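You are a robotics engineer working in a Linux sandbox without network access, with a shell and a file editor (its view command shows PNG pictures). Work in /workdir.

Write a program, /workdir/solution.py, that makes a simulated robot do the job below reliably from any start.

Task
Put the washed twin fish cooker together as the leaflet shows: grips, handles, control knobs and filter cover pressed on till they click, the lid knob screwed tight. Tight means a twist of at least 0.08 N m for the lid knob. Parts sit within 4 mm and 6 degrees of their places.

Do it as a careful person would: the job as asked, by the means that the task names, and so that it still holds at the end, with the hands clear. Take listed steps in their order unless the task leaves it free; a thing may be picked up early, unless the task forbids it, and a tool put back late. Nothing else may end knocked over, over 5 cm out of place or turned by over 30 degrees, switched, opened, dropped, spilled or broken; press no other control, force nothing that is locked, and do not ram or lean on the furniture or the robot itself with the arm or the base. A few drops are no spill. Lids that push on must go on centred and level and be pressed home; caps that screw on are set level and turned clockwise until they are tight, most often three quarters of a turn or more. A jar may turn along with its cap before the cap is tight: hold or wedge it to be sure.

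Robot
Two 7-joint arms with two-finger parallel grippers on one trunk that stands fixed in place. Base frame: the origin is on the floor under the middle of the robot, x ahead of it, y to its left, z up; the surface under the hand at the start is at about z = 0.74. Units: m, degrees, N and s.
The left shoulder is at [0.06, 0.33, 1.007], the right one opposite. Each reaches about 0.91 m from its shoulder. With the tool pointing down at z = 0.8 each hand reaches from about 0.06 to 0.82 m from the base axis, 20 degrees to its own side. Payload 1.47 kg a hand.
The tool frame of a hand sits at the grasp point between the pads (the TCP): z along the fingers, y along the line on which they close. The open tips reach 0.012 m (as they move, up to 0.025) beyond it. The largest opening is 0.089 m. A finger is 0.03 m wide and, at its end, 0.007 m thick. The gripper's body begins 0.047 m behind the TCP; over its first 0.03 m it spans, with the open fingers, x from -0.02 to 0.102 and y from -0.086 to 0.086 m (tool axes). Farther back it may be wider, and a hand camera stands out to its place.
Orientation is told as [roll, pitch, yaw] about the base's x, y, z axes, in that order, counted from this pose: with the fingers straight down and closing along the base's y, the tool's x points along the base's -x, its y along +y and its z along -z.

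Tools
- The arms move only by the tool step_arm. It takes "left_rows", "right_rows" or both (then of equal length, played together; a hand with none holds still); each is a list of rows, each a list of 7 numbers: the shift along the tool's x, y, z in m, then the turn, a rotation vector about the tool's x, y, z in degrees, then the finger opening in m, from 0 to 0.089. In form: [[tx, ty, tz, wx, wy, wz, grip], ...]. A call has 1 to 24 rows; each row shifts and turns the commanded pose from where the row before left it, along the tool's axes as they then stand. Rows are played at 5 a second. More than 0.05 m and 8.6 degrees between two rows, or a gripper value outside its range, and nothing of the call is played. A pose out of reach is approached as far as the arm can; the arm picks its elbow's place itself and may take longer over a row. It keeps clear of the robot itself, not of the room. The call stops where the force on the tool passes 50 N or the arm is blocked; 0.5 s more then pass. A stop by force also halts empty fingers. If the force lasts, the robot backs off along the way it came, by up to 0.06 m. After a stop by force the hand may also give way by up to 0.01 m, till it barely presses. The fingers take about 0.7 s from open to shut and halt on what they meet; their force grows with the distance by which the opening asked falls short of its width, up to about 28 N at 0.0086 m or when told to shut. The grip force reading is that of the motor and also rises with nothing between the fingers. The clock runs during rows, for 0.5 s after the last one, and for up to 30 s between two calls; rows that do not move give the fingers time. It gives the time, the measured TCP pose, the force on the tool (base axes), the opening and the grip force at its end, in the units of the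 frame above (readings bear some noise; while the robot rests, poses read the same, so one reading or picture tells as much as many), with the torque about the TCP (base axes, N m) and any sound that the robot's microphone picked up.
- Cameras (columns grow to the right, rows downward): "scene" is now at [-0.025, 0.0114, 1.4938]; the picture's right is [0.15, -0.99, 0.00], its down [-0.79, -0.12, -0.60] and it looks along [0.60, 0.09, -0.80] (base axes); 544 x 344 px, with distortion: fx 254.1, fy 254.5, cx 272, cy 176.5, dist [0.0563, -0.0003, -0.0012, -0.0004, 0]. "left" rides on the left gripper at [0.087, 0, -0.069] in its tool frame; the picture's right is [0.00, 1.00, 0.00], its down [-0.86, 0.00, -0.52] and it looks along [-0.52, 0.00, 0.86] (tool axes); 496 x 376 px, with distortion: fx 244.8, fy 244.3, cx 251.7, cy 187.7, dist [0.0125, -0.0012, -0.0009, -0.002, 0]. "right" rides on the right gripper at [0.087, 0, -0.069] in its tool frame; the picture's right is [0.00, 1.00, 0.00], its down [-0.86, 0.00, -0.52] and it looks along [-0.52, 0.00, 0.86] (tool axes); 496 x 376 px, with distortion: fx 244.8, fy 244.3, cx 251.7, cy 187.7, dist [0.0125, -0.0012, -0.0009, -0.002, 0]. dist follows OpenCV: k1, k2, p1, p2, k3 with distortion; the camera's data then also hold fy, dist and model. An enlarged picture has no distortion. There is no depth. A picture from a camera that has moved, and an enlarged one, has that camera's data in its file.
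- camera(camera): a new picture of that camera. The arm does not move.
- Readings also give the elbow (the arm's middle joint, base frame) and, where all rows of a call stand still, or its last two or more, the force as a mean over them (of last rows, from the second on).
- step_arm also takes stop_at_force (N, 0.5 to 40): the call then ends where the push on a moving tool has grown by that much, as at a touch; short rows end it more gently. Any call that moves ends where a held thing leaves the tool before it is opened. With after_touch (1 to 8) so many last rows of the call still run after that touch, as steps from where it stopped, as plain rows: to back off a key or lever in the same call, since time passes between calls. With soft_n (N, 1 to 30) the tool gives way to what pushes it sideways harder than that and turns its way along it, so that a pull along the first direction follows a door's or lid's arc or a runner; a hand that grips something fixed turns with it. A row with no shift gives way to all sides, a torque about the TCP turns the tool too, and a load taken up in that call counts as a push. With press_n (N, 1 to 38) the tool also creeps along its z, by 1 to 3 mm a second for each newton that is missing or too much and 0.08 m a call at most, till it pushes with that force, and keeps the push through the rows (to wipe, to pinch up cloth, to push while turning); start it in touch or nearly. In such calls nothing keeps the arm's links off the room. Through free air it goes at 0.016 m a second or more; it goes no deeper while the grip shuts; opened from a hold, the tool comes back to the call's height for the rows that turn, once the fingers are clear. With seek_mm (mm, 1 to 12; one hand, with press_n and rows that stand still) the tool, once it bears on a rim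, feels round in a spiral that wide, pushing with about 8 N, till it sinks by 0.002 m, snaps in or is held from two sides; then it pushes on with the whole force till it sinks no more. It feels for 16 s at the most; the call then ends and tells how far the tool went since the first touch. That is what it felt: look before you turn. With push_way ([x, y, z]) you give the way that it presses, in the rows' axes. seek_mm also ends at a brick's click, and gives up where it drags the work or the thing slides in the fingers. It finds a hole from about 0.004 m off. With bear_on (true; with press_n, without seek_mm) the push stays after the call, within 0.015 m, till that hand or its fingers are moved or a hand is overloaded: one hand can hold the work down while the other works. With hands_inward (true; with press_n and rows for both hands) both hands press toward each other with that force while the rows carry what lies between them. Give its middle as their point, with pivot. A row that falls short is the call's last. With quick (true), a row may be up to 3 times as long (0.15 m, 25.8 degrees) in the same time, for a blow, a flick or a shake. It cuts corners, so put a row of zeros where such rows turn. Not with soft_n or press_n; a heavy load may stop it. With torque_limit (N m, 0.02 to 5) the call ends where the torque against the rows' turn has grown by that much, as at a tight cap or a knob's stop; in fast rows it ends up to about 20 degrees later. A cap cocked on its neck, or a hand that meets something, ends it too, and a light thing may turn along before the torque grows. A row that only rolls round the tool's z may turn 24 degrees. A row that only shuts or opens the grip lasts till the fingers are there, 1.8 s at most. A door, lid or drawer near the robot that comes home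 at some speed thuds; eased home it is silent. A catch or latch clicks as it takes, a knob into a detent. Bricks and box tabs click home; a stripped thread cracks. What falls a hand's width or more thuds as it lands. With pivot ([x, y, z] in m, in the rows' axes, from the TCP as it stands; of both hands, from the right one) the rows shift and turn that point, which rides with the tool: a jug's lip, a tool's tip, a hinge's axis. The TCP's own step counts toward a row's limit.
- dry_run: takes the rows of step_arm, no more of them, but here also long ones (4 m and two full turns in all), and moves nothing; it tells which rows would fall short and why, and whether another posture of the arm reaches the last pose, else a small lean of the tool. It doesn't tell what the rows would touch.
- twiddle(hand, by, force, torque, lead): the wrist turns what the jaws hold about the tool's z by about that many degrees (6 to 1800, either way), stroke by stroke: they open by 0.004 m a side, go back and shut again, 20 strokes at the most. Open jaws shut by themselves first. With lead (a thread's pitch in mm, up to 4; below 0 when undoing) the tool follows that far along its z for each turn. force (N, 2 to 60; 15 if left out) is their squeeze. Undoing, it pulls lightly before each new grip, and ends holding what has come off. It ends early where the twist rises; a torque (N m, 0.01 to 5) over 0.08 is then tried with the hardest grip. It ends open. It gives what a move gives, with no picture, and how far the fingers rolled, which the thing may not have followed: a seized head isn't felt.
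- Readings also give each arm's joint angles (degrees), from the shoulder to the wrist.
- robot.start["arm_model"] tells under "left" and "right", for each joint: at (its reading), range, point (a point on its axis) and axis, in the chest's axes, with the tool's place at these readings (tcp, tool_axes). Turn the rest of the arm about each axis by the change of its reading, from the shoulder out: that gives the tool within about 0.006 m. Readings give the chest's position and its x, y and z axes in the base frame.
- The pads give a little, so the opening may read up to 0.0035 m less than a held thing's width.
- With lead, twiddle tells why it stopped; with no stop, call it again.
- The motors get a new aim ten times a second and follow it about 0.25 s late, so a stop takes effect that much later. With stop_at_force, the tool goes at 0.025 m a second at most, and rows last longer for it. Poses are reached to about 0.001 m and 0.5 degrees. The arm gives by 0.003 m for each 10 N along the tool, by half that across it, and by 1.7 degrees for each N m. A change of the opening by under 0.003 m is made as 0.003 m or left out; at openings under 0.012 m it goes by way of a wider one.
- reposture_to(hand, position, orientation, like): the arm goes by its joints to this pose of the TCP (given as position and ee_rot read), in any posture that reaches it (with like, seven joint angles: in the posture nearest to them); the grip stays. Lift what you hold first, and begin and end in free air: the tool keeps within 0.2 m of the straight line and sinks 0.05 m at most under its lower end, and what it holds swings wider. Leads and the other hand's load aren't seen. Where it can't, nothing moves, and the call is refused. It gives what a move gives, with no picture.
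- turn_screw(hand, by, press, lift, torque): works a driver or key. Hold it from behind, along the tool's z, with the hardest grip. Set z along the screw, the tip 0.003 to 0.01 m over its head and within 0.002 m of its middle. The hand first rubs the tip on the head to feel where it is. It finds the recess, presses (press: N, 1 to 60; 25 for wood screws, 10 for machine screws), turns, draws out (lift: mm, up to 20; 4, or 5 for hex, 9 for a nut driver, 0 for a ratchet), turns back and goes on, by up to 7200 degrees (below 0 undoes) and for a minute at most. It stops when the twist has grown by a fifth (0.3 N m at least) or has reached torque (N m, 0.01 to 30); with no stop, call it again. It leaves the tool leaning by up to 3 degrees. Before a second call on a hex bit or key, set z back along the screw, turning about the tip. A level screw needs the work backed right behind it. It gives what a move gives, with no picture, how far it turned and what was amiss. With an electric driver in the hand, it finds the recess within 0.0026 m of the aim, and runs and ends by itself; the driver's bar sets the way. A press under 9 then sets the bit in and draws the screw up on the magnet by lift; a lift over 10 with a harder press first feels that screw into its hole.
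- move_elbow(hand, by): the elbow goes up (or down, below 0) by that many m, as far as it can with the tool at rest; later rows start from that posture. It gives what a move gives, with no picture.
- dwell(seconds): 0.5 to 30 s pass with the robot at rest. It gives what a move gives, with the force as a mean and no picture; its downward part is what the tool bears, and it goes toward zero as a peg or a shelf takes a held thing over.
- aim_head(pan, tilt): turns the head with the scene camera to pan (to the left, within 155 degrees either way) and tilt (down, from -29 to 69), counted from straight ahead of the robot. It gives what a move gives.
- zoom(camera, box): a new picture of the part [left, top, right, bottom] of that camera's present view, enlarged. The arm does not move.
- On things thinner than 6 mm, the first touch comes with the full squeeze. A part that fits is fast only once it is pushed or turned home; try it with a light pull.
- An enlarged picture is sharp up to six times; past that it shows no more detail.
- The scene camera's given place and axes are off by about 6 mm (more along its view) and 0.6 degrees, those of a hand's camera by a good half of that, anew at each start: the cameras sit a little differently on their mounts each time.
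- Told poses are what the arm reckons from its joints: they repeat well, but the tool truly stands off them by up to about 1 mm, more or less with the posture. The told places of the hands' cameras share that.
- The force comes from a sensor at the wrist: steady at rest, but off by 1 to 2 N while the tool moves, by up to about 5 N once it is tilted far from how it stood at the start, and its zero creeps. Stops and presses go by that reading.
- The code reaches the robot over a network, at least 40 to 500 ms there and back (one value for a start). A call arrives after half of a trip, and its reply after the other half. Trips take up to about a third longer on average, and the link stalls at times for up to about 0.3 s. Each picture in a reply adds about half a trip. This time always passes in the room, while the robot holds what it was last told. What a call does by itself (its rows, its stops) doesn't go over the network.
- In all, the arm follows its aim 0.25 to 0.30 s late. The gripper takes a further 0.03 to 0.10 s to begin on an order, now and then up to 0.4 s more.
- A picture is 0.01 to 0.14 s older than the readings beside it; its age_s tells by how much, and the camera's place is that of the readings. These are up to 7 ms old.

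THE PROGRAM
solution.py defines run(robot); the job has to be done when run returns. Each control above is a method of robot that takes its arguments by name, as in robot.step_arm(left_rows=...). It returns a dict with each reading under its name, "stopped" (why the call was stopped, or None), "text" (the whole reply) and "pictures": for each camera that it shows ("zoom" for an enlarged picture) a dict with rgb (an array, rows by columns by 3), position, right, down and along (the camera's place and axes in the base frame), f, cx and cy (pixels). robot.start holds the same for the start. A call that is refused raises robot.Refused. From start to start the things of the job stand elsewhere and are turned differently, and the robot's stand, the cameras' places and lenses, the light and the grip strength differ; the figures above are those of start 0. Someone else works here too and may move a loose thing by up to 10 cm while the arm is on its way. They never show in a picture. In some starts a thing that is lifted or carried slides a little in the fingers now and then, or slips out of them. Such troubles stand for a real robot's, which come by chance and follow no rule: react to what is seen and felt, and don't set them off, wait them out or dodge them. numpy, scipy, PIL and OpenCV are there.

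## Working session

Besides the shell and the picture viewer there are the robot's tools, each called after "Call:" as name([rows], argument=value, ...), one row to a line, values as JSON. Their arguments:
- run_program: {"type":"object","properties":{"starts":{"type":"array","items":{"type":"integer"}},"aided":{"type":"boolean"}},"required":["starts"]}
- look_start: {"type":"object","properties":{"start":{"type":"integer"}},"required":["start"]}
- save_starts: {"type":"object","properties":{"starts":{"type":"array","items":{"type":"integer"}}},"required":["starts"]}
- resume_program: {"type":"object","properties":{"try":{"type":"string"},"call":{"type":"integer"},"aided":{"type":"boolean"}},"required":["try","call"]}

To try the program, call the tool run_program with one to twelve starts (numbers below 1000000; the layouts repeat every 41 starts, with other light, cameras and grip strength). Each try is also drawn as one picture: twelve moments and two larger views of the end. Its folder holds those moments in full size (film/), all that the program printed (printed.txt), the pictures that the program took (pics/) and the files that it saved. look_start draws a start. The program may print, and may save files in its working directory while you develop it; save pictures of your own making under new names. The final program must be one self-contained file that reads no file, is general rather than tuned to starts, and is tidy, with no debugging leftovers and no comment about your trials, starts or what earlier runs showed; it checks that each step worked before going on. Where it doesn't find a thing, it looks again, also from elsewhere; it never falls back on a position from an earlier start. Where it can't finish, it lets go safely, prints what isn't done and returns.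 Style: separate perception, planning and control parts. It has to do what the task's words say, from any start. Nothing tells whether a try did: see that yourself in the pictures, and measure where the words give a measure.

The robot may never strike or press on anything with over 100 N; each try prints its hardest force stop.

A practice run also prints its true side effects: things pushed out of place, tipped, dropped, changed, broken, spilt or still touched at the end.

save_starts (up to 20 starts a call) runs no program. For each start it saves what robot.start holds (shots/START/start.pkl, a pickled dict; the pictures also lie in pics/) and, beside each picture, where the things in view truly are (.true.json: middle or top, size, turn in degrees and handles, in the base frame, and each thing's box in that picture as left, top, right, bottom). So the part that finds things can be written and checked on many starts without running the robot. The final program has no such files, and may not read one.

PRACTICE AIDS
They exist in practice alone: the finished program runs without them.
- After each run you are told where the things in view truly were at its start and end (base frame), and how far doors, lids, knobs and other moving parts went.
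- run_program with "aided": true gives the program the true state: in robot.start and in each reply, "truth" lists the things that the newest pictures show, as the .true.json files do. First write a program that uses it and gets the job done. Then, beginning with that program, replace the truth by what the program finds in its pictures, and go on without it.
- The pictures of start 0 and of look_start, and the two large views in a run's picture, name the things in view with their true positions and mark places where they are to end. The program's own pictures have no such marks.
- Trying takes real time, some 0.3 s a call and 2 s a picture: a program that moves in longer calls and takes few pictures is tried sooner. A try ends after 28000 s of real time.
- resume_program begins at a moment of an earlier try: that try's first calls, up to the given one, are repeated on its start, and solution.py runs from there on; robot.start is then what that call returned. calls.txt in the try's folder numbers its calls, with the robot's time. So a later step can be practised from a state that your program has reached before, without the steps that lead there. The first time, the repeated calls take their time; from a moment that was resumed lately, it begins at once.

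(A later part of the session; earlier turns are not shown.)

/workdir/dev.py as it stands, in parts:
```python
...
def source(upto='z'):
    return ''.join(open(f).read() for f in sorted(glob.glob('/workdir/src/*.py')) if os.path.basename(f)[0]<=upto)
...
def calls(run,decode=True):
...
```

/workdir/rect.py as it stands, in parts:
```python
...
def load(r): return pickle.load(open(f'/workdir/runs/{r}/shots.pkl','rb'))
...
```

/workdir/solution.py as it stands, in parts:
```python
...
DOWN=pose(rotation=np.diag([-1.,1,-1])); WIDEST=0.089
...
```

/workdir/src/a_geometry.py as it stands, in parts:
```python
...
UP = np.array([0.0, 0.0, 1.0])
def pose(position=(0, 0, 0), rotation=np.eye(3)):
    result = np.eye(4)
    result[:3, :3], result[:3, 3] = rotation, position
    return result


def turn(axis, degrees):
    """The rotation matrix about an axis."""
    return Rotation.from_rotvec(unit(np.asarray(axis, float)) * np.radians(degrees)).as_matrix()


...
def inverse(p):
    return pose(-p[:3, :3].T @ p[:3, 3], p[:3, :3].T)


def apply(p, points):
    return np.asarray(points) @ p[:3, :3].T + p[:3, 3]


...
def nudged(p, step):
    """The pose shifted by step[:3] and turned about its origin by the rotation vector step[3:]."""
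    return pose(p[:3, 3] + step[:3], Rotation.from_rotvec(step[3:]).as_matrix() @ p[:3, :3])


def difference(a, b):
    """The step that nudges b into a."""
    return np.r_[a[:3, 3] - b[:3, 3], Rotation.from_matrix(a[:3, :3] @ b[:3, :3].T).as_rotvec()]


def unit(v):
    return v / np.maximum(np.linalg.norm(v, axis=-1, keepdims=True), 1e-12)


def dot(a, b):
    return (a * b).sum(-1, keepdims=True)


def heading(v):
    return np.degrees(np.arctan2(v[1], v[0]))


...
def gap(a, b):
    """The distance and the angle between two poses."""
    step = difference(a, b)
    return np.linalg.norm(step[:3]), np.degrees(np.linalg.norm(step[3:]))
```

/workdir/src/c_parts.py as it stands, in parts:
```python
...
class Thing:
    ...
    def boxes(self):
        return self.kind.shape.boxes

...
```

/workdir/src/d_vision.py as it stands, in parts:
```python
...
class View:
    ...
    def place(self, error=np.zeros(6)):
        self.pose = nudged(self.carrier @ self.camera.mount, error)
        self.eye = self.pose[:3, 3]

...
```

```bash
cd /workdir && python - <<'E'
import dev,pickle
exec(dev.source('f'))
st=pickle.load(open('shots/0/start.pkl','rb'))
for s in('left','right'):
    a=Arm(st,s,0); print(s,a.points.round(3).tolist(),a.axes.round(2).tolist(),a.stretched.round(3).tolist(),a.limits.tolist(),a.sense,a.upper,a.fore,a.hand,sep='\n')
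C=dev.calls('021_start12',False)
for n,k,r in C[1:4]: print(n,k,r['clock'],r['text'][-300:])
E
```

```text
left
[[0.06, 0.33, 1.007], [0.06, 0.33, 1.007], [0.06, 0.33, 1.3], [0.113, 0.33, 1.3], [0.035, 0.33, 1.643], [0.035, 0.33, 1.643], [-0.041, 0.33, 1.74]]
[[0.0, 0.0, -1.0], [-0.0, 1.0, 0.0], [0.0, 0.0, -1.0], [-0.0, 1.0, 0.0], [0.0, 0.0, -1.0], [-0.0, 1.0, 0.0], [0.0, -0.0, -1.0]]
[[-1.0, 0.0, -0.0, -0.041], [-0.0, -1.0, 0.0, 0.33], [-0.0, 0.0, 1.0, 1.889], [0.0, 0.0, 0.0, 1.0]]
[[-175.0, 175.0], [-116.0, 118.0], [-175.0, 175.0], [-3.0, 181.0], [-175.0, 175.0], [-95.0, 178.0], [-175.0, 175.0]]
[-1.  1. -1.  1. -1.  1. -1.]
[0.05248499 0.2929712 ]
[-0.07753093  0.34249121]
[-0.07610039  0.24682068]
right
[[0.06, -0.33, 1.007], [0.06, -0.33, 1.007], [0.06, -0.33, 1.3], [0.113, -0.33, 1.3], [0.035, -0.33, 1.643], [0.035, -0.33, 1.643], [-0.041, -0.33, 1.74]]
[[0.0, 0.0, 1.0], [-0.0, 1.0, 0.0], [-0.0, -0.0, 1.0], [-0.0, 1.0, -0.0], [-0.0, 0.0, 1.0], [-0.0, 1.0, 0.0], [-0.0, 0.0, 1.0]]
[[-1.0, 0.0, -0.0, -0.041], [-0.0, -1.0, 0.0, -0.33], [-0.0, 0.0, 1.0, 1.889], [0.0, 0.0, 0.0, 1.0]]
[[-175.0, 175.0], [-116.0, 118.0], [-175.0, 175.0], [-3.0, 181.0], [-175.0, 175.0], [-95.0, 178.0], [-175.0, 175.0]]
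[1. 1. 1. 1. 1. 1. 1.]
[0.05249985 0.29301217]
[-0.07756124  0.34250181]
[-0.07596951  0.2467883 ]
reposture_to {'hand': 'left', 'position': [0.45, 0.45, 1.08], 'orientation': [0.0, 0.0, 180.0], 'like': [-17.107476080647004, -13.659875552195578, -6.556741576224514e-15, 112.69375178884945, -1.5705510250189935e-15, 80.96612376334615, -17.107476080647018]} 3.4 .03, 0.0]
right_gripper_width: 0.0888
right_finger_force: 0.1
right_joint angles: [76.4, -39.0, -43.0, 122.0, -25.5, 88.9, -138.9]
right_elbow: [0.0578, -0.4889, 1.259]
chest position: [-0.0, -0.0001, 1.0069]
chest axes: [[1.0, 0.0, 0.0], [0.0, 1.0, 0.0], [0.0, 0.0, 1.0]]
head pan, tilt: [8.7, 54.5]
reposture_to {'hand': 'right', 'position': [0.66, -0.06, 1.088], 'orientation': [0.0, 28.000000000000014, -156.0], 'like': [68.03290479796378, 21.834399981965227, -53.55184628033581, 88.6644625948269, 24.450326248272177, 51.14399155116953, -14.040036916839684]} 6.6  0.06]
right_gripper_width: 0.0888
right_finger_force: 0.1
right_joint angles: [65.1, 20.8, -49.8, 88.5, 22.4, 51.0, -13.0]
right_elbow: [0.1531, -0.2241, 1.269]
chest position: [-0.0, -0.0001, 1.0069]
chest axes: [[1.0, 0.0001, 0.0], [-0.0001, 1.0, 0.0], [0.0, 0.0, 1.0]]
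head pan, tilt: [8.7, 54.5]
reposture_to {'hand': 'right', 'position': [0.52, -0.02, 1.05], 'orientation': [90.0, 90.0, 0.0], 'like': [65.39429693094613, 21.9939868843066, -62.906043284690504, 123.1106701008471, 107.27997482059571, 100.07167979464865, -131.26471584155428]} 9.7 0.0, 0.38]
right_gripper_width: 0.0888
right_finger_force: 0.2
right_joint angles: [61.4, 19.5, -57.8, 123.0, 105.6, 97.3, -131.9]
right_elbow: [0.1581, -0.242, 1.2739]
chest position: [-0.0, -0.0001, 1.0069]
chest axes: [[1.0, 0.0, 0.0], [0.0, 1.0, 0.0], [0.0, 0.0, 1.0]]
head pan, tilt: [8.7, 54.5]
```

```bash
cd /workdir && for r in 010 015 016 018; do echo "== $r"; cut -c1-210 runs/${r}_start0/printed.txt | grep -v '^$' | head -42; done | head -130; sed -n 1,60p lab.py | cut -c1-220
```

```text
== 010
4 jump r [0.5503, -0.2501, 1.1002] F [0.2, 0.0, -0.2] M [0.01, 0.03, 0.0] w 0.0887 0.0 err [ 0.3 -0.1  0.2] [-0.1 -0.1 -0.2] []
7 jump l [0.4998, 0.3, 1.0005] F [0.0, -0.7, -0.1] M [0.11, 0.01, 0.0] w 0.0887 0.1 err [-0.2  0.   0.5] [ 0.1 -0.1  0.2] []
12 go l [0.6232, 0.1608, 0.9731] F [-0.1, -0.2, -0.1] M [0.03, -0.01, 0.0] w 0.0887 0.1 err [-0.2 -0.4 -0.2] [-0.   0.1 -0.3] []
17 go l [0.5807, 0.1615, 0.9729] F [-0.1, 0.0, 0.2] M [0.0, -0.01, -0.01] w 0.0887 0.0 err [ 0.6  0.3 -0.4] [-0.3 -0.1  0. ] []
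21 go l [0.5583, 0.1235, 0.9736] F [0.2, -0.2, 0.1] M [0.04, 0.02, 0.0] w 0.0887 0.0 err [-0.1 -0.2  0.3] [ 0.1 -0.  -0.1] []
25 go l [0.5799, 0.0861, 0.9731] F [-0.1, 0.0, 0.0] M [0.0, -0.01, 0.0] w 0.0887 0.1 err [-0.2 -0.1 -0.2] [-0.   0.1 -0.1] []
32 go l [0.5602, 0.4378, 0.9736] F [-0.4, -0.2, 0.4] M [0.02, -0.07, 0.0] w 0.0887 0.1 err [-2.4 -0.4  0.3] [0.2 0.1 0.5] []
36 go l [0.5256, 0.4165, 0.9732] F [-0.2, -0.3, 0.2] M [0.05, -0.02, -0.01] w 0.0887 0.1 err [ 0.5 -0.1 -0.1] [-0.2 -0.3 -0. ] []
40 go l [0.525, 0.3738, 0.9739] F [-0.1, -0.1, 0.1] M [0.01, -0.02, 0.0] w 0.0887 0.1 err [-0.1  0.6  0.6] [ 0.   0.  -0.4] []
44 go l [0.5629, 0.3514, 0.9726] F [-0.2, -0.3, 0.3] M [0.06, -0.03, -0.01] w 0.0887 0.1 err [ 0.3 -0.1 -0.7] [-0.1  0.1  0.4] []
49 go l [0.6471, 0.3371, 0.9762] F [-0.3, 0.0, 0.2] M [-0.01, -0.05, -0.01] w 0.0887 0.0 err [-0.7 -0.8  0.3] [ 0.3 -0.2  0.2] []
54 go l [0.7333, 0.3241, 0.9791] F [0.0, 0.2, 0.2] M [-0.03, -0.01, -0.01] w 0.0887 0.0 err [ 0.7 -0.2 -0.1] [ 0.   0.2 -0.2] []
58 go l [0.6944, 0.3036, 0.9792] F [-0.2, -0.4, 0.2] M [0.08, -0.03, -0.01] w 0.0887 0.1 err [-0.7  0.9 -0. ] [-0.3  0.2 -0.2] []
62 go l [0.6955, 0.2589, 0.9798] F [-0.4, -0.1, 0.1] M [0.02, -0.06, -0.02] w 0.0887 0.1 err [ 0.4 -0.4  0.6] [ 0.  0. -0.] []
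66 go l [0.7327, 0.237, 0.9783] F [-0.1, -0.1, 0.1] M [0.01, -0.01, -0.01] w 0.0887 0.0 err [ 0.1 -0.6 -0.9] [ 0.   0.  -0.1] []
71 go l [0.7233, 0.2047, 0.9684] F [0.0, -0.2, 0.0] M [0.05, 0.01, 0.0] w 0.0887 0.1 err [-0.6  1.   1.1] [0.2 0.  0.2] []
76 go l [0.7155, 0.1702, 0.9555] F [-0.1, 0.0, 0.2] M [0.0, -0.02, -0.01] w 0.0887 0.1 err [ 0.5 -0.2 -0.8] [ 0.1 -0.1 -0.1] []
80 go l [0.6716, 0.1702, 0.9568] F [0.4, -0.4, 0.2] M [0.06, 0.06, -0.01] w 0.0887 0.1 err [-0.1 -0.2  0.5] [-0.2 -0.1 -0.2] []
84 go l [0.6507, 0.1331, 0.9561] F [-0.1, -0.2, 0.3] M [0.02, -0.01, 0.0] w 0.0887 0.1 err [ 0.7  0.2 -0.2] [-0.3 -0.1 -0.1] []
88 go l [0.6715, 0.0948, 0.9558] F [0.0, -0.1, 0.2] M [0.02, -0.01, 0.0] w 0.0887 0.2 err [-0.2 -0.5 -0.5] [0.1 0.3 0.3] []
92 jump l [0.4995, 0.3997, 1.0998] F [-0.2, -0.1, 0.5] M [0.02, -0.03, 0.0] w 0.0887 0.1 err [-0.5 -0.3 -0.2] [-0.  -0.1 -0.3] []
96 jump r [0.6196, -0.1002, 0.9801] F [0.3, 1.0, -1.0] M [-0.04, -0.08, -0.19] w 0.0887 0.0 err [-0.4 -0.2  0.1] [-0.  -0.1  0. ] []
98 still r [0.6198, -0.1002, 0.9803] F [0.4, 0.5, -1.0] M [-0.02, -0.08, -0.12] w 0.0887 0.1  []
== 015
j7 [106. 119. 164. 151.] slack [np.float64(0.015), np.float64(0.015), np.float64(0.015), np.float64(0.015)]
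131 jump l [0.327, 0.7973, 0.9804] F [0.4, -0.4, 0.3] M [0.07, 0.06, 0.0] w 0.0695 0.0 err [-0.2  0.7  0.4] [-0.  -0.2 -0. ] []
133 go l [0.3273, 0.7958, 0.8063] F [0.3, -0.6, 0.0] M [0.08, 0.04, -0.01] w 0.0495 0.1 err [ 0.1 -0.8 -0.4] [-0.2  0.4 -0.1] []
135 go l [0.3265, 0.7976, 0.7773] F [0.0, 0.3, 0.1] M [-0.03, -0.02, 0.0] w 0.0495 0.0 err [-0.7  1.   0.6] [ 0.1 -0.   0.2] []
136 grip l [0.3267, 0.7969, 0.777] F [0.2, -0.1, 0.4] M [0.02, 0.03, 0.01] w 0.03 27.7  []
139 go l [0.3259, 0.7964, 1.0005] F [0.1, 0.0, -0.5] M [-0.01, 0.01, -0.01] w 0.03 27.9 err [-0.8 -0.5  0.5] [-0.   0.   0.1] []
   TRUTH white timer knob [0.326, 0.796, 0.98] 178.0 tilt 0 [0.971, 0.988] 
144 go l [0.7351, 0.251, 0.9986] F [0.2, 0.1, 0.2] M [-0.02, 0.02, 0.0] w 0.03 27.9 err [-6.4  6.8 -1.4] [ 0.  -0.1 -1.4] ['left hand out of reach, approached as far as the arm can: row 22 (row 22: the arm is s
147 go l [0.7414, 0.2443, 0.9484] F [0.0, 0.0, 0.3] M [0.01, 0.0, -0.01] w 0.03 28.2 err [-0.1  0.1  0.5] [-0. -0. -0.] []
149 go l [0.7417, 0.2444, 0.9442] F [-0.1, -0.2, 0.0] M [0.04, -0.01, -0.01] w 0.03 27.4 err [0.2 0.2 0.3] [-0. -0. -0.] []
   TRUTH white timer knob [0.742, 0.244, 0.923] -83.0 tilt 0 [0.915, 0.932] in frame [ 38.2 134.  183.1] yaw -2
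151 go l [0.7413, 0.2443, 0.9305] F [0.0, 0.1, 0.2] M [0.01, -0.02, 0.0] w 0.03 27.5 err [-0.2  0.1 11.6] [-0. -0. -0.] ["stopped in row 9 (left hand): the force on the tool changed by as much as was asked; the
   TRUTH white timer knob [0.741, 0.244, 0.91] -83.0 tilt 0 [0.902, 0.919] in frame [ 38.1 133.  170.1] yaw -2
153 press 6 l [0.7413, 0.2443, 0.9304] F [-1.7, 0.5, 5.6] M [0.0, 0.06, -0.01] w 0.03 28.0  []
155 press 10 l [0.7415, 0.2443, 0.9303] F [-4.0, 0.7, 10.3] M [0.04, 0.13, 0.0] w 0.03 27.6  []
156 press 14 l [0.7415, 0.2443, 0.9302] F [-5.7, 0.8, 13.7] M [0.06, 0.19, -0.01] w 0.03 27.7  []
158 press 18 l [0.7415, 0.2443, 0.9301] F [-7.4, 1.2, 17.1] M [0.04, 0.21, 0.0] w 0.03 27.8  []
159 press 22 l [0.7408, 0.2446, 0.9293] F [-11.4, 1.6, 21.7] M [0.04, 0.31, -0.02] w 0.03 27.6  ['heard: snap']
161 grip l [0.7406, 0.2446, 0.9293] F [-0.3, 0.0, 0.3] M [0.01, -0.05, -0.01] w 0.0447 0.0  []
164 go l [0.74, 0.2432, 0.9827] F [0.3, 0.0, 0.9] M [0.01, 0.04, -0.01] w 0.0447 0.0 err [ -0.6  -1.4 -17.3] [ 0.1  0.2 -0.3] []
   TRUTH heater unit [0.649, 0.269, 0.841] -81.0 tilt 0 [0.772, 0.91] in frame [ -0.2  45.8 101. ] yaw 0
   TRUTH white timer knob [0.741, 0.244, 0.909] -83.0 tilt 0 [0.9, 0.917] in frame [ 38.1 133.  169.1] yaw -2
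j7 [ 36. 158.] slack [np.float64(0.117), np.float64(0.117)]
167 jump l [0.4025, 0.1481, 0.9802] F [0.1, 0.1, 0.3] M [-0.01, 0.01, -0.01] w 0.0447 0.1 err [-0.2 -0.2  0.2] [-0.1 -0.2  0.2] []
169 go l [0.4019, 0.1489, 0.8587] F [-0.1, 0.2, 0.3] M [-0.02, -0.02, -0.01] w 0.0447 0.1 err [-0.8  0.6  0.2] [ 0.1  0.  -0.2] []
171 go l [0.4035, 0.1485, 0.8289] F [0.1, 0.3, 0.5] M [-0.04, 0.01, -0.01] w 0.0447 0.1 err [0.8 0.2 0.4] [0.1 0.  0.3] []
172 grip l [0.4035, 0.1486, 0.8289] F [-0.1, 0.3, 0.8] M [-0.02, -0.04, 0.0] w 0.024 27.8  []
174 go l [0.4028, 0.1481, 0.9496] F [-0.1, 0.1, -0.8] M [0.01, -0.09, -0.02] w 0.024 27.9 err [-0.7 -0.5 -0.4] [ 0.  -0.1  0.1] []
   TRUTH small fry basket [0.358, 0.142, 0.908] 98.0 tilt 0 [0.86, 0.955] 
   TRUTH small fry basket [0.339, -0.268, 0.795] 0.0 tilt 0 [0.748, 0.842] 
   TRUTH basket handle [0.713, -0.013, 0.757] 0.0 tilt 0 [0.748, 0.766] 
   TRUTH basket handle [0.767, -0.013, 0.757] 0.0 tilt 0 [0.748, 0.766] 
179 go l [0.5854, 0.6286, 0.9481] F [-0.2, -0.1, -0.8] M [0.03, -0.13, -0.01] w 0.024 28.2 err [ 2.  -0.3 -1.9] [0.1 0.2 0.1] []
184 go l [0.5838, 0.6286, 0.851] F [-0.1, -0.1, -1.1] M [0.03, -0.1, 0.0] w 0.024 27.6 err [ 0.4 -0.3  0.5] [-0.2  0.1 -0.2] []
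185 go l [0.5832, 0.6287, 0.8467] F [0.3, 0.2, -0.9] M [-0.01, -0.04, 0.0] w 0.024 27.9 err [-0.2 -0.2  0.2] [-0.2  0.1 -0.2] []
   TRUTH small fry basket [0.534, 0.623, 0.826] 97.0 tilt 23 [0.748, 0.903] 
   TRUTH small fry basket [0.339, -0.268, 0.795] 0.0 tilt 0 [0.748, 0.842] 
   TRUTH basket handle [0.713, -0.013, 0.757] 0.0 tilt 0 [0.748, 0.766] 
   TRUTH basket handle [0.767, -0.013, 0.757] 0.0 tilt 0 [0.748, 0.766] 
188 go l [0.5833, 0.6291, 0.8361] F [-0.4, -0.3, 0.5] M [0.01, -0.11, -0.02] w 0.024 27.6 err [-0.1  0.2  9.6] [-0.2 -0.1  0.3] ["stopped in row 7 (left hand): the force on the tool changed by as much as was as
   TRUTH small fry basket [0.534, 0.622, 0.815] 97.0 tilt 23 [0.738, 0.892] 
   TRUTH small fry basket [0.339, -0.268, 0.795] 0.0 tilt 0 [0.748, 0.842] 
== 016
j7 [168.  12.] slack [np.float64(0.231), np.float64(0.231)]
317 jump l [0.537, 0.3042, 0.9507] F [-0.1, -0.2, 0.7] M [0.02, -0.03, 0.01] w 0.0405 0.0 err [0.4 0.  0.7] [-0.   0.   0.1] []
318 go l [0.5364, 0.3041, 0.9073] F [0.0, 0.3, 0.5] M [-0.04, -0.01, 0.0] w 0.0405 0.1 err [-0.2 -0.1 -0.3] [-0.  0. -0.] []
320 go l [0.5363, 0.3039, 0.8767] F [-0.1, -0.3, 0.7] M [0.04, -0.02, -0.01] w 0.0405 0.1 err [-0.3 -0.3 -0.9] [-0.  0. -0.] []
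322 grip l [0.5364, 0.304, 0.8769] F [-0.2, -0.2, 1.2] M [0.06, -0.02, 0.0] w 0.024 28.0  []
322 go l [0.5361, 0.3038, 0.8795] F [-0.1, -0.3, -1.0] M [0.04, 0.06, -0.01] w 0.024 27.8 err [-0.3 -0.2 -0.4] [-0.   0.2 -0. ] []
324 go l [0.5246, 0.3038, 0.8801] F [0.0, -0.1, -0.9] M [0.01, 0.08, -0.01] w 0.024 28.2 err [0.2 0.1 0.5] [ 0.  -0.1 -0. ] []
325 go l [0.5247, 0.304, 0.8773] F [-0.3, -0.1, -0.9] M [0.0, 0.04, -0.01] w 0.024 27.8 err [ 0.3  0.3 -0.3] [ 0.  -0.1 -0. ] []
326 grip l [0.5247, 0.304, 0.8775] F [-0.3, 0.0, 0.5] M [-0.01, -0.05, 0.0] w 0.0393 0.1  []
327 go l [0.5241, 0.3044, 0.9495] F [-0.4, 0.1, 0.2] M [-0.02, -0.05, 0.0] w 0.0393 0.2 err [-0.6  0.4 -0.5] [0. 0. 0.] []
   TRUTH small fry basket [0.57, 0.311, 0.836] -81.0 tilt 0 [0.789, 0.883] in frame [-53.5 -26.1  95.9] yaw 0
   TRUTH small fry basket [0.585, 0.205, 0.836] -82.0 tilt 0 [0.789, 0.883] in frame [ 53.6 -27.   96. ] yaw -1
   TRUTH basket handle [0.713, -0.013, 0.757] 0.0 tilt 0 [0.748, 0.766] in frame [288.2  67.4  17.1] yaw 81
   TRUTH basket handle [0.767, -0.013, 0.757] 0.0 tilt 0 [0.748, 0.766] in frame [296.2 120.8  17.2] yaw 81
j7 [155. 113.] slack [np.float64(-0.043), np.float64(-0.043)]
331 jump l [0.6817, 0.0616, 0.978] F [-0.6, -0.3, -0.1] M [0.05, -0.09, 0.02] w 0.0393 0.2 err [ 0.1 -0.4 -0.3] [-0.   0.1  0.2] []
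333 go l [0.7513, 0.0319, 0.8172] F [-0.3, -0.2, 0.0] M [0.02, -0.06, 0.01] w 0.0393 0.0 err [ 0.1 -0.1  0.3] [ 0.1 -0.2 -0.3] []
336 go l [0.7612, 0.0323, 0.7781] F [-0.7, -0.4, 0.1] M [0.06, -0.1, 0.02] w 0.0395 0.1 err [-0.4  0.3 -0.2] [ 0.1 -0.1  0.2] []
337 grip l [0.7613, 0.0322, 0.7787] F [-0.3, -0.4, 0.3] M [0.02, -0.03, 0.02] w 0.0265 28.1  []
   TRUTH basket handle [0.713, -0.013, 0.757] 0.0 tilt 0 [0.748, 0.766] 
   TRUTH basket handle [0.766, -0.013, 0.757] 0.0 tilt 0 [0.748, 0.766] 
339 go l [0.7308, 0.0324, 0.8772] F [-0.4, 0.1, -0.5] M [0.0, -0.06, 0.0] w 0.0265 28.3 err [-0.8  0.4 -1.1] [0.1 0.2 0.2] []
340 go l [0.7313, 0.0324, 0.9511] F [-0.1, -0.5, -0.2] M [0.09, -0.02, 0.02] w 0.0265 27.9 err [0.5 0.  1.1] [ 0.  -0.1 -0. ] []
   TRUTH basket handle [0.713, -0.013, 0.757] 0.0 tilt 0 [0.748, 0.766] 
   TRUTH basket handle [0.736, -0.012, 0.93] 0.0 tilt 0 [0.92, 0.939] 
344 go l [0.5161, 0.196, 0.9494] F [-0.1, 0.0, 0.3] M [0.0, -0.03, 0.01] w 0.0265 27.4 err [ 0.3  1.4 -0.6] [ 0.  -0.2 -0.1] []
347 go l [0.5161, 0.1946, 0.9232] F [-0.2, 0.0, 0.4] M [0.0, -0.04, 0.01] w 0.0265 27.4 err [0.3 0.  0.1] [-0.1  0.1 -0.1] []
348 go l [0.5154, 0.1941, 0.9187] F [0.0, -0.2, -0.1] M [0.04, -0.02, 0.01] w 0.0265 27.8 err [-0.4 -0.5 -0.4] [-0.1  0.1 -0.1] []
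   TRUTH basket handle [0.713, -0.013, 0.757] 0.0 tilt 0 [0.748, 0.766] in frame [288.2  67.4  17.1] yaw 81
   TRUTH basket handle [0.471, 0.188, 0.897] -82.0 tilt 15 [0.885, 0.909] in frame [  53.5 -142.3  156.9] yaw -1
350 go l [0.5162, 0.1937, 0.915] F [-0.3, -0.1, 0.9] M [0.02, -0.02, -0.01] w 0.0265 27.8 err [ 0.4 -0.9 21.9] [-0.2  0.2 -0.1] ["stopped in row 5 (left hand): the force on the tool changed by as much as was as
   TRUTH basket handle [0.713, -0.013, 0.757] 0.0 tilt 0 [0.748, 0.766] in frame [288.2  67.4  17.1] yaw 81
   TRUTH basket handle [0.471, 0.187, 0.893] -82.0 tilt 14 [0.881, 0.905] in frame [  54.5 -142.4  152.9] yaw -1
352 press 6 l [0.5162, 0.1939, 0.9149] F [-0.5, -1.2, 6.2] M [0.01, -0.03, -0.01] w 0.0265 28.3  []
353 press 10 l [0.5161, 0.1938, 0.9149] F [-1.1, -0.4, 10.6] M [0.02, 0.02, -0.01] w 0.0265 27.7  []
355 press 14 l [0.5162, 0.1937, 0.9148] F [-2.5, -0.1, 14.0] M [0.05, 0.1, 0.0] w 0.0265 27.8  []
356 press 18 l [0.5132, 0.1959, 0.902] F [-0.9, 2.0, 10.8] M [0.04, 0.04, 0.0] w 0.0245 28.2  []
358 press 22 l [0.5127, 0.1962, 0.9004] F [-2.6, 2.0, 22.3] M [-0.07, 0.23, -0.04] w 0.024 27.6  ['heard: snap']
360 grip l [0.5124, 0.1964, 0.9005] F [0.1, -0.1, 0.4] M [0.01, 0.01, 0.0] w 0.04 0.1  []
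361 go l [0.5091, 0.1962, 0.9358] F [0.0, 0.2, 0.3] M [-0.02, -0.01, 0.0] w 0.04 0.0 err [ -3.3  -0.2 -14.2] [0.5 0.1 0. ] []
   TRUTH small fry basket [0.57, 0.311, 0.836] -81.0 tilt 0 [0.789, 0.883] in frame [-53.5 -26.1  95.9] yaw 0
   TRUTH small fry basket [0.58, 0.206, 0.836] -81.0 tilt 0 [0.789, 0.883] in frame [ 51.8 -31.8  96. ] yaw 0
== 018
694 seek l [0.6232, 0.2648, 0.9049] F [-0.1, 0.0, 1.9] M [0.01, 0.02, 0.01] w 0.074 28.3  ['the left tool went since the first touch: [-0.0033, -0.0009, -0.0068]', 'stopped in row 2 (left hand): it sank and bea
   TRUTH fish cooker lid [0.602, 0.262, 0.876] -82.0 tilt 0 [0.861, 0.89] in frame [-0.3 -1.9 15. ] yaw -0
696 press l [0.6252, 0.2648, 0.9034] F [-3.6, 0.4, 20.1] M [0.07, 0.23, -0.03] w 0.074 27.9  ['heard: snap']
   TRUTH fish cooker lid [0.604, 0.262, 0.876] -82.0 tilt 0 [0.861, 0.89] in frame [ 0.  0. 15.] yaw -0
697 still l [0.6252, 0.2648, 0.9034] F [-3.4, 0.4, 19.8] M [0.09, 0.23, -0.01] w 0.074 28.0  []
698 still l [0.6252, 0.2648, 0.9034] F [-3.6, 0.4, 19.9] M [0.11, 0.18, -0.02] w 0.074 27.7  []
700 grip l [0.6249, 0.2648, 0.9033] F [0.0, -0.2, 0.4] M [0.03, -0.01, 0.01] w 0.088 0.1  []
701 go l [0.622, 0.2657, 0.9552] F [-0.1, 0.1, 0.5] M [-0.01, -0.02, 0.0] w 0.088 0.0 err [ -2.9   0.9 -14.8] [-0.1  1.   0. ] []
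702 go l [0.6228, 0.2657, 0.97] F [0.4, -0.3, 0.5] M [0.04, 0.06, 0.01] w 0.088 0.2 err [0.8 0.  0. ] [0.1 0.  0. ] []
   TRUTH fish cooker lid [0.604, 0.262, 0.876] -82.0 tilt 0 [0.861, 0.89] in frame [ 0.  0. 15.] yaw -0
import sys; sys.path.insert(0,'/workdir')
for _f in ('a_geometry','f_arm'): exec(open(f'/workdir/src/{_f}.py').read())
import pickle
DOWN=pose(rotation=np.diag([-1.,1,-1]))
def hold(x,y,z,yaw): return flat(x*MM,y*MM,z*MM,yaw)@DOWN
def mm(x,y,z,yaw=0): return flat(x*MM,y*MM,z*MM,yaw)
FIT=pickle.load(open('/workdir/tmp/fit7.pkl','rb'))[1]
ST0=pickle.load(open('/workdir/shots/0/start.pkl','rb'))
class Lab:
    def __init__(s,robot):
        s.r=robot; s.st=robot.start; s.shots=[]
        if 'left_position' not in s.st: s.st=robot.dwell(seconds=0.5)
        chest=pose(ST0['chest position'],np.array(ST0['chest axes']).T)
        s.A={h:Arm(ST0['arm_model'][h],chest) for h in('left','right')}
        s.w={h:min(s.st[h+'_gripper_width'],0.089) for h in s.A}
    def T(s,h='left'): return pose(s.st[h+'_position'],Rotation.from_euler('xyz',s.st[h+'_ee_rot'],degrees=True).as_matrix())@DOWN
    def brief(s,h,tag='',T=None):
        st=s.st
        extra=[l for l in st['text'].split('\n') if not l.startswith(('left_','right_','chest','head','clock','stops so','left joints','right joints'))]
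        e='' if T is None else 'err %s %s'%((difference(s.T(h),T)[:3]*1e3).round(1),np.degrees(difference(s.T(h),T)[3:]).round(1))
        print(f"{st['clock']:.0f}",tag,h[0],st[h+'_position'],'F',st[h+'_wrist_force'],'M',st[h+'_moment'],'w',st[h+'_gripper_width'],st[h+'_finger_force'],e,extra)
    def best(s,Ts,h='left',sw=None):
        sw=(0 if h=='left' else 20) if sw is None else sw
        P=[s.A[h].solve(np.array(T),sw) for T in Ts]
        c=[np.abs(p.joints[:,6]).max() for p in P]; print('j7',np.round(c),'slack',[p.slack.min().round(3) for p in P])
        return int(np.argmin(c))
    def jump(s,T,h='left',sw=None):
        sw=(0 if h=='left' else 20) if sw is None else sw
        q=s.A[h].solve(T,sw).joints[0]
        e=Rotation.from_matrix((T@DOWN)[:3,:3]).as_euler('xyz',degrees=True)
        s.st=s.r.reposture_to(hand=h,position=T[:3,3].tolist(),orientation=e.tolist(),like=q.tolist()); s.brief(h,'jump',T)
    def rows(s,T0,T,w,step,deg):
        d=difference(T,T0); n=int(max(np.ceil(np.linalg.norm(d[:3])/step),np.ceil(np.degrees(np.linalg.norm(d[3:]))/deg),1))
        f=np.arange(n+1)/n
        if n>2: n=n+2; u=np.r_[0.25,0.7,np.ones(n-4),0.7,0.25]; f=np.r_[0,np.cumsum(u)]/u.sum()
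        P=[nudged(T0,d*k) for k in f]; rows=[]
        for a,b in zip(P,P[1:]):
            r=inverse(a)@b; rows.append([*map(float,r[:3,3]),*map(float,np.degrees(Rotation.from_matrix(r[:3,:3]).as_rotvec())),float(w)])
        return rows
    def go(s,T,h='left',w=None,step=0.035,deg=7,tag='go',still=0,**kw):
        if w is not None: s.w[h]=w
        rows=s.rows(s.T(h),T,s.w[h],step,deg)+[[0.]*6+[float(s.w[h])]]*still
        for i in range(0,len(rows),24):
            s.st=s.r.step_arm(**{h+'_rows':rows[i:i+24]},**kw)
            if s.st['stopped']: break
        s.brief(h,tag,T)
    def via(s,T,h='left',**kw):
        """go with a turn that keeps j7 off its limit"""
        T0=s.T(h); sw=0 if h=='left' else 20
        d=difference(T,T0); mid=nudged(T0,d/2); alt=pose(mid[:3,3],turn(UP,180)@mid[:3,:3])
        q0,q1=s.st[h+'_joint angles'][6],s.A[h].solve(T,sw).joints[0,6]
        m=[s.A[h].solve(x,sw).joints[0,6] for x in (mid,alt)]
        if abs(m[1]-(q0+q1)/2)<abs(m[0]-(q0+q1)/2): s.go(alt,h,**kw)
        s.go(T,h,**kw)
    def up(s,z,h='left',**kw):
        T=s.T(h); T[2,3]=z; s.go(T,h,**kw)
    def grip(s,w,h='left'):
        s.w[h]=w; s.st=s.r.step_arm(**{h+'_rows':[[0.]*6+[float(w)]]}); s.brief(h,'grip')
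    def still(s,n,h='left',tag='still',**kw):
        s.st=s.r.step_arm(**{h+'_rows':[[0.]*6+[float(s.w[h])]]*n},**kw); s.brief(h,tag)
```

```bash
cd /workdir && cat >> src/a_geometry.py <<'E'


def about(point, rotation):
    """The motion that turns about a point."""
    return pose(point - rotation @ point, rotation)


def between(a, b, shift=0.015, angle=5.0):
    """Evenly spaced poses after a, up to b."""
    distance, degrees = gap(b, a)
    count = int(max(distance / shift, degrees / angle)) + 1
    return np.array([nudged(a, difference(b, a) * (i + 1) / count) for i in range(count)])


class Space:
    """Obstacles, given as (boxes, pose). A box is its lowest and its highest corner."""

    def __init__(self, bodies):
        self.centres = np.vstack([apply(place, boxes.mean(1)) for boxes, place in bodies])
        self.halves = np.vstack([(boxes[:, 1] - boxes[:, 0]) / 2 for boxes, _ in bodies])
        self.axes = np.vstack([np.tile(place[:3, :3], (len(boxes), 1, 1)) for boxes, place in bodies])
        self.extents = (np.abs(self.axes) @ self.halves[..., None])[..., 0]

    def clearance(self, poses, boxes, enough):
        """For each pose the least gap between the boxes and the obstacles, counted up to enough."""
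        poses = np.reshape(poses, (-1, 4, 4))
        turned, halves = poses[:, :3, :3].transpose(0, 2, 1), (boxes[:, 1] - boxes[:, 0]) / 2
        centres, extents = boxes.mean(1) @ turned + poses[:, None, :3, 3], halves @ np.abs(turned) + enough
        near = np.flatnonzero(((self.centres + self.extents > (centres - extents).min((0, 1)))
                               & (self.centres - self.extents < (centres + extents).max((0, 1)))).all(1))
        apart = np.abs(centres[:, :, None] - self.centres[near]) - extents[:, :, None] - self.extents[near]
        which, box, other = np.nonzero((apart < 0).all(-1))
        mine, theirs, other = turned[which], self.axes[near[other]].transpose(0, 2, 1), near[other]
        ways = np.concatenate([mine, theirs, np.cross(mine[:, :, None], theirs[:, None]).reshape(-1, 9, 3)], 1)
        gaps = (np.abs(ways @ (centres[which, box] - self.centres[other])[..., None])
                - np.abs(ways @ mine.transpose(0, 2, 1)) @ halves[box, :, None]
                - np.abs(ways @ self.axes[other]) @ self.halves[other, :, None])[..., 0]
        lengths = np.linalg.norm(ways, axis=2)
        result = np.full(len(poses), enough)
        np.minimum.at(result, which, np.where(lengths > 1e-3, gaps / np.maximum(lengths, 1e-3), -1).max(1))
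        return result

    def distance(self, points):
        """How far points are from the nearest obstacle."""
        local = np.einsum("...bi,bij->...bj", points[..., None, :] - self.centres, self.axes)
        outside = np.abs(local) - self.halves
        return (np.linalg.norm(np.maximum(outside, 0), axis=-1) + np.minimum(outside.max(-1), 0)).min(-1)
E
cat > src/f_arm.py <<'E'


# ======================================================================================
# Planning: postures, routes and grasps
# ======================================================================================


class Setback(Exception):
    """Something did not go as planned."""


def signed_angle(a, b, axis):
    return np.degrees(np.arctan2(dot(np.cross(a, b), axis), dot(a, b)))[..., 0]


class Arm:
    """The kinematics of one arm, taken from the robot's own description.

    The swivels are how far its elbow may be swung to the left from straight up, the best first.
    """

    BALL = 0.057

    def __init__(self, start, side, swivels):
        self.swivels = swivels
        description = start["arm_model"][side]
        chest = pose(start["chest position"], np.array(start["chest axes"]).T)
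        self.limits = np.array(description["range"], float) + (8, -8)
        self.limits[3] += (-8, 0)
        points = apply(chest, description["point"])
        axes = unit(np.array(description["axis"]) @ chest[:3, :3].T)
        undo = np.eye(4)
        for i, reading in enumerate(description["at"]):
            points[i], axes[i] = apply(undo, points[i]), undo[:3, :3] @ axes[i]
            undo = about(points[i], turn(axes[i], -reading)) @ undo
        self.points, self.axes, self.shoulder = points, axes, points[0]
        self.twists = np.zeros((7, 4, 4))
        self.twists[:, :3, :3], self.twists[:, :3, 3] = np.cross(np.eye(3), axes[:, None]), np.cross(points, axes)
        self.stretched = undo @ chest @ pose(description["tcp"], np.array(description["tool_axes"]).T)
        self.sense = np.sign(axes[:, 1] + axes[:, 2])
        self.upper, self.fore = (points[3] - points[0])[::2], (points[4] - points[3])[::2]
        self.hand = (self.stretched[:3, 3] - points[4])[::2]

    def links(self, joints):
        """How each link is moved from the stretched posture, for rows of joint angles."""
        angles = np.radians(np.atleast_2d(joints))[..., None, None]
        moves = np.eye(4) + np.sin(angles) * self.twists + (1 - np.cos(angles)) * (self.twists @ self.twists)
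        for i in range(1, 7):
            moves[:, i] = moves[:, i - 1] @ moves[:, i]
        return moves

    def tools(self, joints):
        return self.links(joints)[:, 6] @ self.stretched

    def balls(self, joints):
        """The middles of balls that cover the elbow, the forearm and the wrist."""
        elbow, wrist, across = self.points[3], self.points[4], self.axes[3]
        marks = [(3, elbow + share * (wrist - elbow) + side * width * across)
                 for share, width in ((0, 0.08), (0, 0), (0.25, 0.04), (0.5, 0.01)) for side in (-1, 1)]
        marks += [(4, wrist + side * 0.05 * across - back * UP) for side in (-1, 1) for back in (0, 0.08)]
        marks += [(5, self.points[6] - 0.07 * UP)]
        moves = self.links(joints)
        return np.stack([moves[:, link, :3] @ np.r_[point, 1] for link, point in marks], 1)

    def allows(self, joints):
        return ((joints > self.limits[:, 0]) & (joints < self.limits[:, 1])).all(-1)

    def track(self, joints, tools):
        """The postures that the arm passes through when rows take it along the poses: it moves its joints least."""
        result = []
        for goal in tools:
            for _ in range(2):
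                moves = self.links(joints)[0]
                tool = moves[6] @ self.stretched
                axes = (moves[:, :3, :3] @ self.axes[..., None])[..., 0]
                points = (moves[:, :3, :3] @ self.points[..., None])[..., 0] + moves[:, :3, 3]
                jacobian = np.c_[np.cross(axes, tool[:3, 3] - points), axes].T
                step = jacobian.T @ np.linalg.solve(jacobian @ jacobian.T + 1e-5 * np.eye(6), difference(goal, tool))
                joints = joints + np.degrees(step)
            result.append(joints)
        return np.array(result)

    def solve(self, tools, swivel=None):
        """The postures for tool poses, and the reach that is left to spare in each."""
        swivel = np.radians(self.swivels[0] if swivel is None else swivel)
        tools = np.reshape(tools, (-1, 4, 4))
        forward = tools[:, :3, 2]
        heel = tools[:, :3, 3] - self.hand[1] * forward
        upper, fore = np.linalg.norm(self.upper), np.linalg.norm(self.fore)
        pitch_axis = unit(np.cross(heel - self.shoulder, forward))
        for _ in range(8):
            wrists = heel - self.hand[0] * np.cross(pitch_axis, forward)
            span = np.linalg.norm(wrists - self.shoulder, axis=1, keepdims=True)
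            line = (wrists - self.shoulder) / span
            level = unit(np.cross(UP, line))
            lift = np.cos(swivel) * np.cross(line, level) + np.sin(swivel) * level
            hinge = np.cross(lift, line)
            cosine = np.clip((upper ** 2 + span ** 2 - fore ** 2) / (2 * upper * span), -1, 1)
            elbows = self.shoulder + upper * (cosine * line + np.sqrt(1 - cosine ** 2) * lift)
            upper_axis = self._roll_axis(unit(elbows - self.shoulder), hinge, self.upper)
            fore_axis = self._roll_axis(unit(wrists - elbows), hinge, self.fore)
            pitch_axis = unit(np.cross(fore_axis, forward) + 0.15 * pitch_axis)
        shoulder_axis = unit(np.cross(UP, upper_axis) + 1e-6 * hinge)
        shoulder_axis *= np.sign(dot(shoulder_axis, hinge))
        joints = np.stack([signed_angle(np.array([0, 1.0, 0]), shoulder_axis, UP),
                           signed_angle(UP, upper_axis, shoulder_axis),
                           signed_angle(shoulder_axis, hinge, upper_axis),
                           signed_angle(upper_axis, fore_axis, hinge),
                           signed_angle(hinge, pitch_axis, fore_axis),
                           signed_angle(fore_axis, forward, pitch_axis),
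                           signed_angle(pitch_axis, -tools[:, :3, 1], forward)], 1)
        return joints * self.sense, upper + fore - span[:, 0]

    @staticmethod
    def _roll_axis(direction, hinge, link):
        """The roll axis of a link whose far joint is set off to the side."""
        side, length = unit(link)
        return length * direction - side * np.cross(hinge, direction)

    def facing_out(self, position, lean=0.0, spin=0.0):
        """The tool leaning outward at a position. Without spin its camera is on the far side."""
        rotation = turn(UP, heading(position - self.shoulder)) @ turn((0, 1, 0), -lean) @ turn(UP, 180 - spin)
        return pose(position, rotation) @ DOWN

    def arc(self, start, goal):
        """Poses round the shoulder from start to goal, with the wrist turned the way that its range allows."""
        ends = []
        for tool in (start, goal):
            out = tool[:3, 3] - self.shoulder
            relative = inverse(self.facing_out(tool[:3, 3])) @ tool
            spin = heading((relative[0, 0] + relative[1, 1], relative[1, 0] - relative[0, 1]))
            tilt = Rotation.from_matrix(turn(UP, -spin) @ relative[:3, :3]).as_rotvec()
            ends.append(np.r_[heading(out), spin, np.hypot(*out[:2]), out[2], tilt])
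        change = np.abs(ends[1] - ends[0])
        count = int(max(change[0] / 2, change[1] / 6, change[2:4].max() / 0.02, change[4:].max() / 0.1)) + 1
        return np.array([nudged(self.facing_out(self.shoulder + turn(UP, azimuth) @ (radius, 0, height), 0, spin), np.zeros(6))
                         @ nudged(np.eye(4), np.r_[0, 0, 0, tilt])
                         for azimuth, spin, radius, height, *tilt in np.linspace(*ends, count + 1)[1:]])

    def within_reach(self, tools, pivot, spare):
        """The poses kept off the shoulder, and leant outward about a point in the tool's frame as far as needed."""
        tools = np.reshape(tools, (-1, 4, 4)).copy()
        out = (tools[:, :3, 3] - self.shoulder) * (1, 1, 0)
        nearest = np.interp(tools[:, 2, 3] - self.shoulder[2], (-0.13, 0.0), (0.15, 0.30))
        tools[:, :3, 3] += unit(out) * np.maximum(nearest - np.linalg.norm(out, axis=1), 0)[:, None]
        leans = np.arange(0, 61, 4.0)
        for i in np.flatnonzero(self.solve(tools)[1] < spare):
            def leant(angle):
                return about(apply(tools[i], pivot), turn(np.cross(out[i], UP), angle)) @ tools[i]
            slacks = np.maximum.accumulate(self.solve([leant(angle) for angle in leans])[1])
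            tools[i] = leant(np.interp(spare, slacks, leans))
        return tools
E
sed -i 's/return np.array(\[nudged(self.facing_out(self.shoulder + turn(UP, azimuth) @ (radius, 0, height), 0, spin), np.zeros(6))/return np.array([self.facing_out(self.shoulder + turn(UP, azimuth) @ (radius, 0, height), 0, spin)/' src/f_arm.py
python - <<'E'
import dev,pickle,time
exec(dev.source('f'))
st=pickle.load(open('shots/0/start.pkl','rb'))
for s in('left','right'):
    a=Arm(st,s,(0 if s=='left' else 20,))
    T0=a.facing_out(np.array([0.5,0.1,0.9]),10,-100); T1=a.facing_out(np.array([0.4,0.4 if s=='left' else -0.3,0.95]),0,140)@pose(rotation=turn((1,0,0),20))
    q,sl=a.solve([T0,T1]); print(q.round(),sl,[np.round(gap(x,y),4) for x,y in zip(a.tools(q),(T0,T1))])
    P=a.arc(T0,T1); print(len(P),gap(P[-1],T1),gap(P[0],T0)); t=time.time(); Q=a.track(q[0],P); print(time.time()-t,Q[-1].round(),gap(a.tools(Q[-1])[0],T1))
    print(a.balls(q[0]).round(2)[0,[0,1,8,12]], a.solve(a.within_reach(a.facing_out(a.shoulder+(0.75,0,0)),np.zeros(3),0.012)))
E
```

```text
[[  28.    3.   -0.  128.    0.   39.  100.]
 [ -21.  -31.   -0.  152.   22.   50. -162.]] [0.25071185 0.36801115] [array([0.0003, 0.0256]), array([0.0002, 0.0272])]
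41 (np.float64(0.0), np.float64(2.816338861313546e-15)) (np.float64(0.00911094254988811), np.float64(4.958097378795969))
0.008588552474975586 [  27.  -44.  -45.  153.  -18.   49. -130.] (np.float64(8.689072232535309e-07), np.float64(4.710291770930396e-05))
[[0.08 0.23 1.3 ]
 [0.16 0.37 1.3 ]
 [0.37 0.11 1.13]
 [0.47 0.12 1.12]] (array([[-0.00000000e+00,  4.84815248e+01, -0.00000000e+00,
         4.51060518e+01, -0.00000000e+00,  6.82683021e+01,
        -7.01670930e-15]]), array([0.01204746]))
[[  79.   30.  -41.   98.   26.   50. -116.]
 [ -15.  -37.   27.  154.   -0.   48.  145.]] [0.13329045 0.3768953 ] [array([0.0002, 0.0249]), array([0.0002, 0.0253])]
41 (np.float64(0.0), np.float64(2.379325439304364e-15)) (np.float64(0.012285921198545957), np.float64(6.859081574208477))
0.008486032485961914 [ 120.   76. -120.  150.   53.   72.  102.] (np.float64(9.158899775996961e-07), np.float64(0.00020370246864988208))
[[ 0.18 -0.21  1.27]
 [ 0.08 -0.1   1.21]
 [ 0.43 -0.01  1.13]
 [ 0.47  0.07  1.12]] (array([[ 10.58952427,  50.13740993, -24.86652953,  45.09533994,
         21.10778313,  69.48362282,  -7.20676262]]), array([0.01203074]))
```

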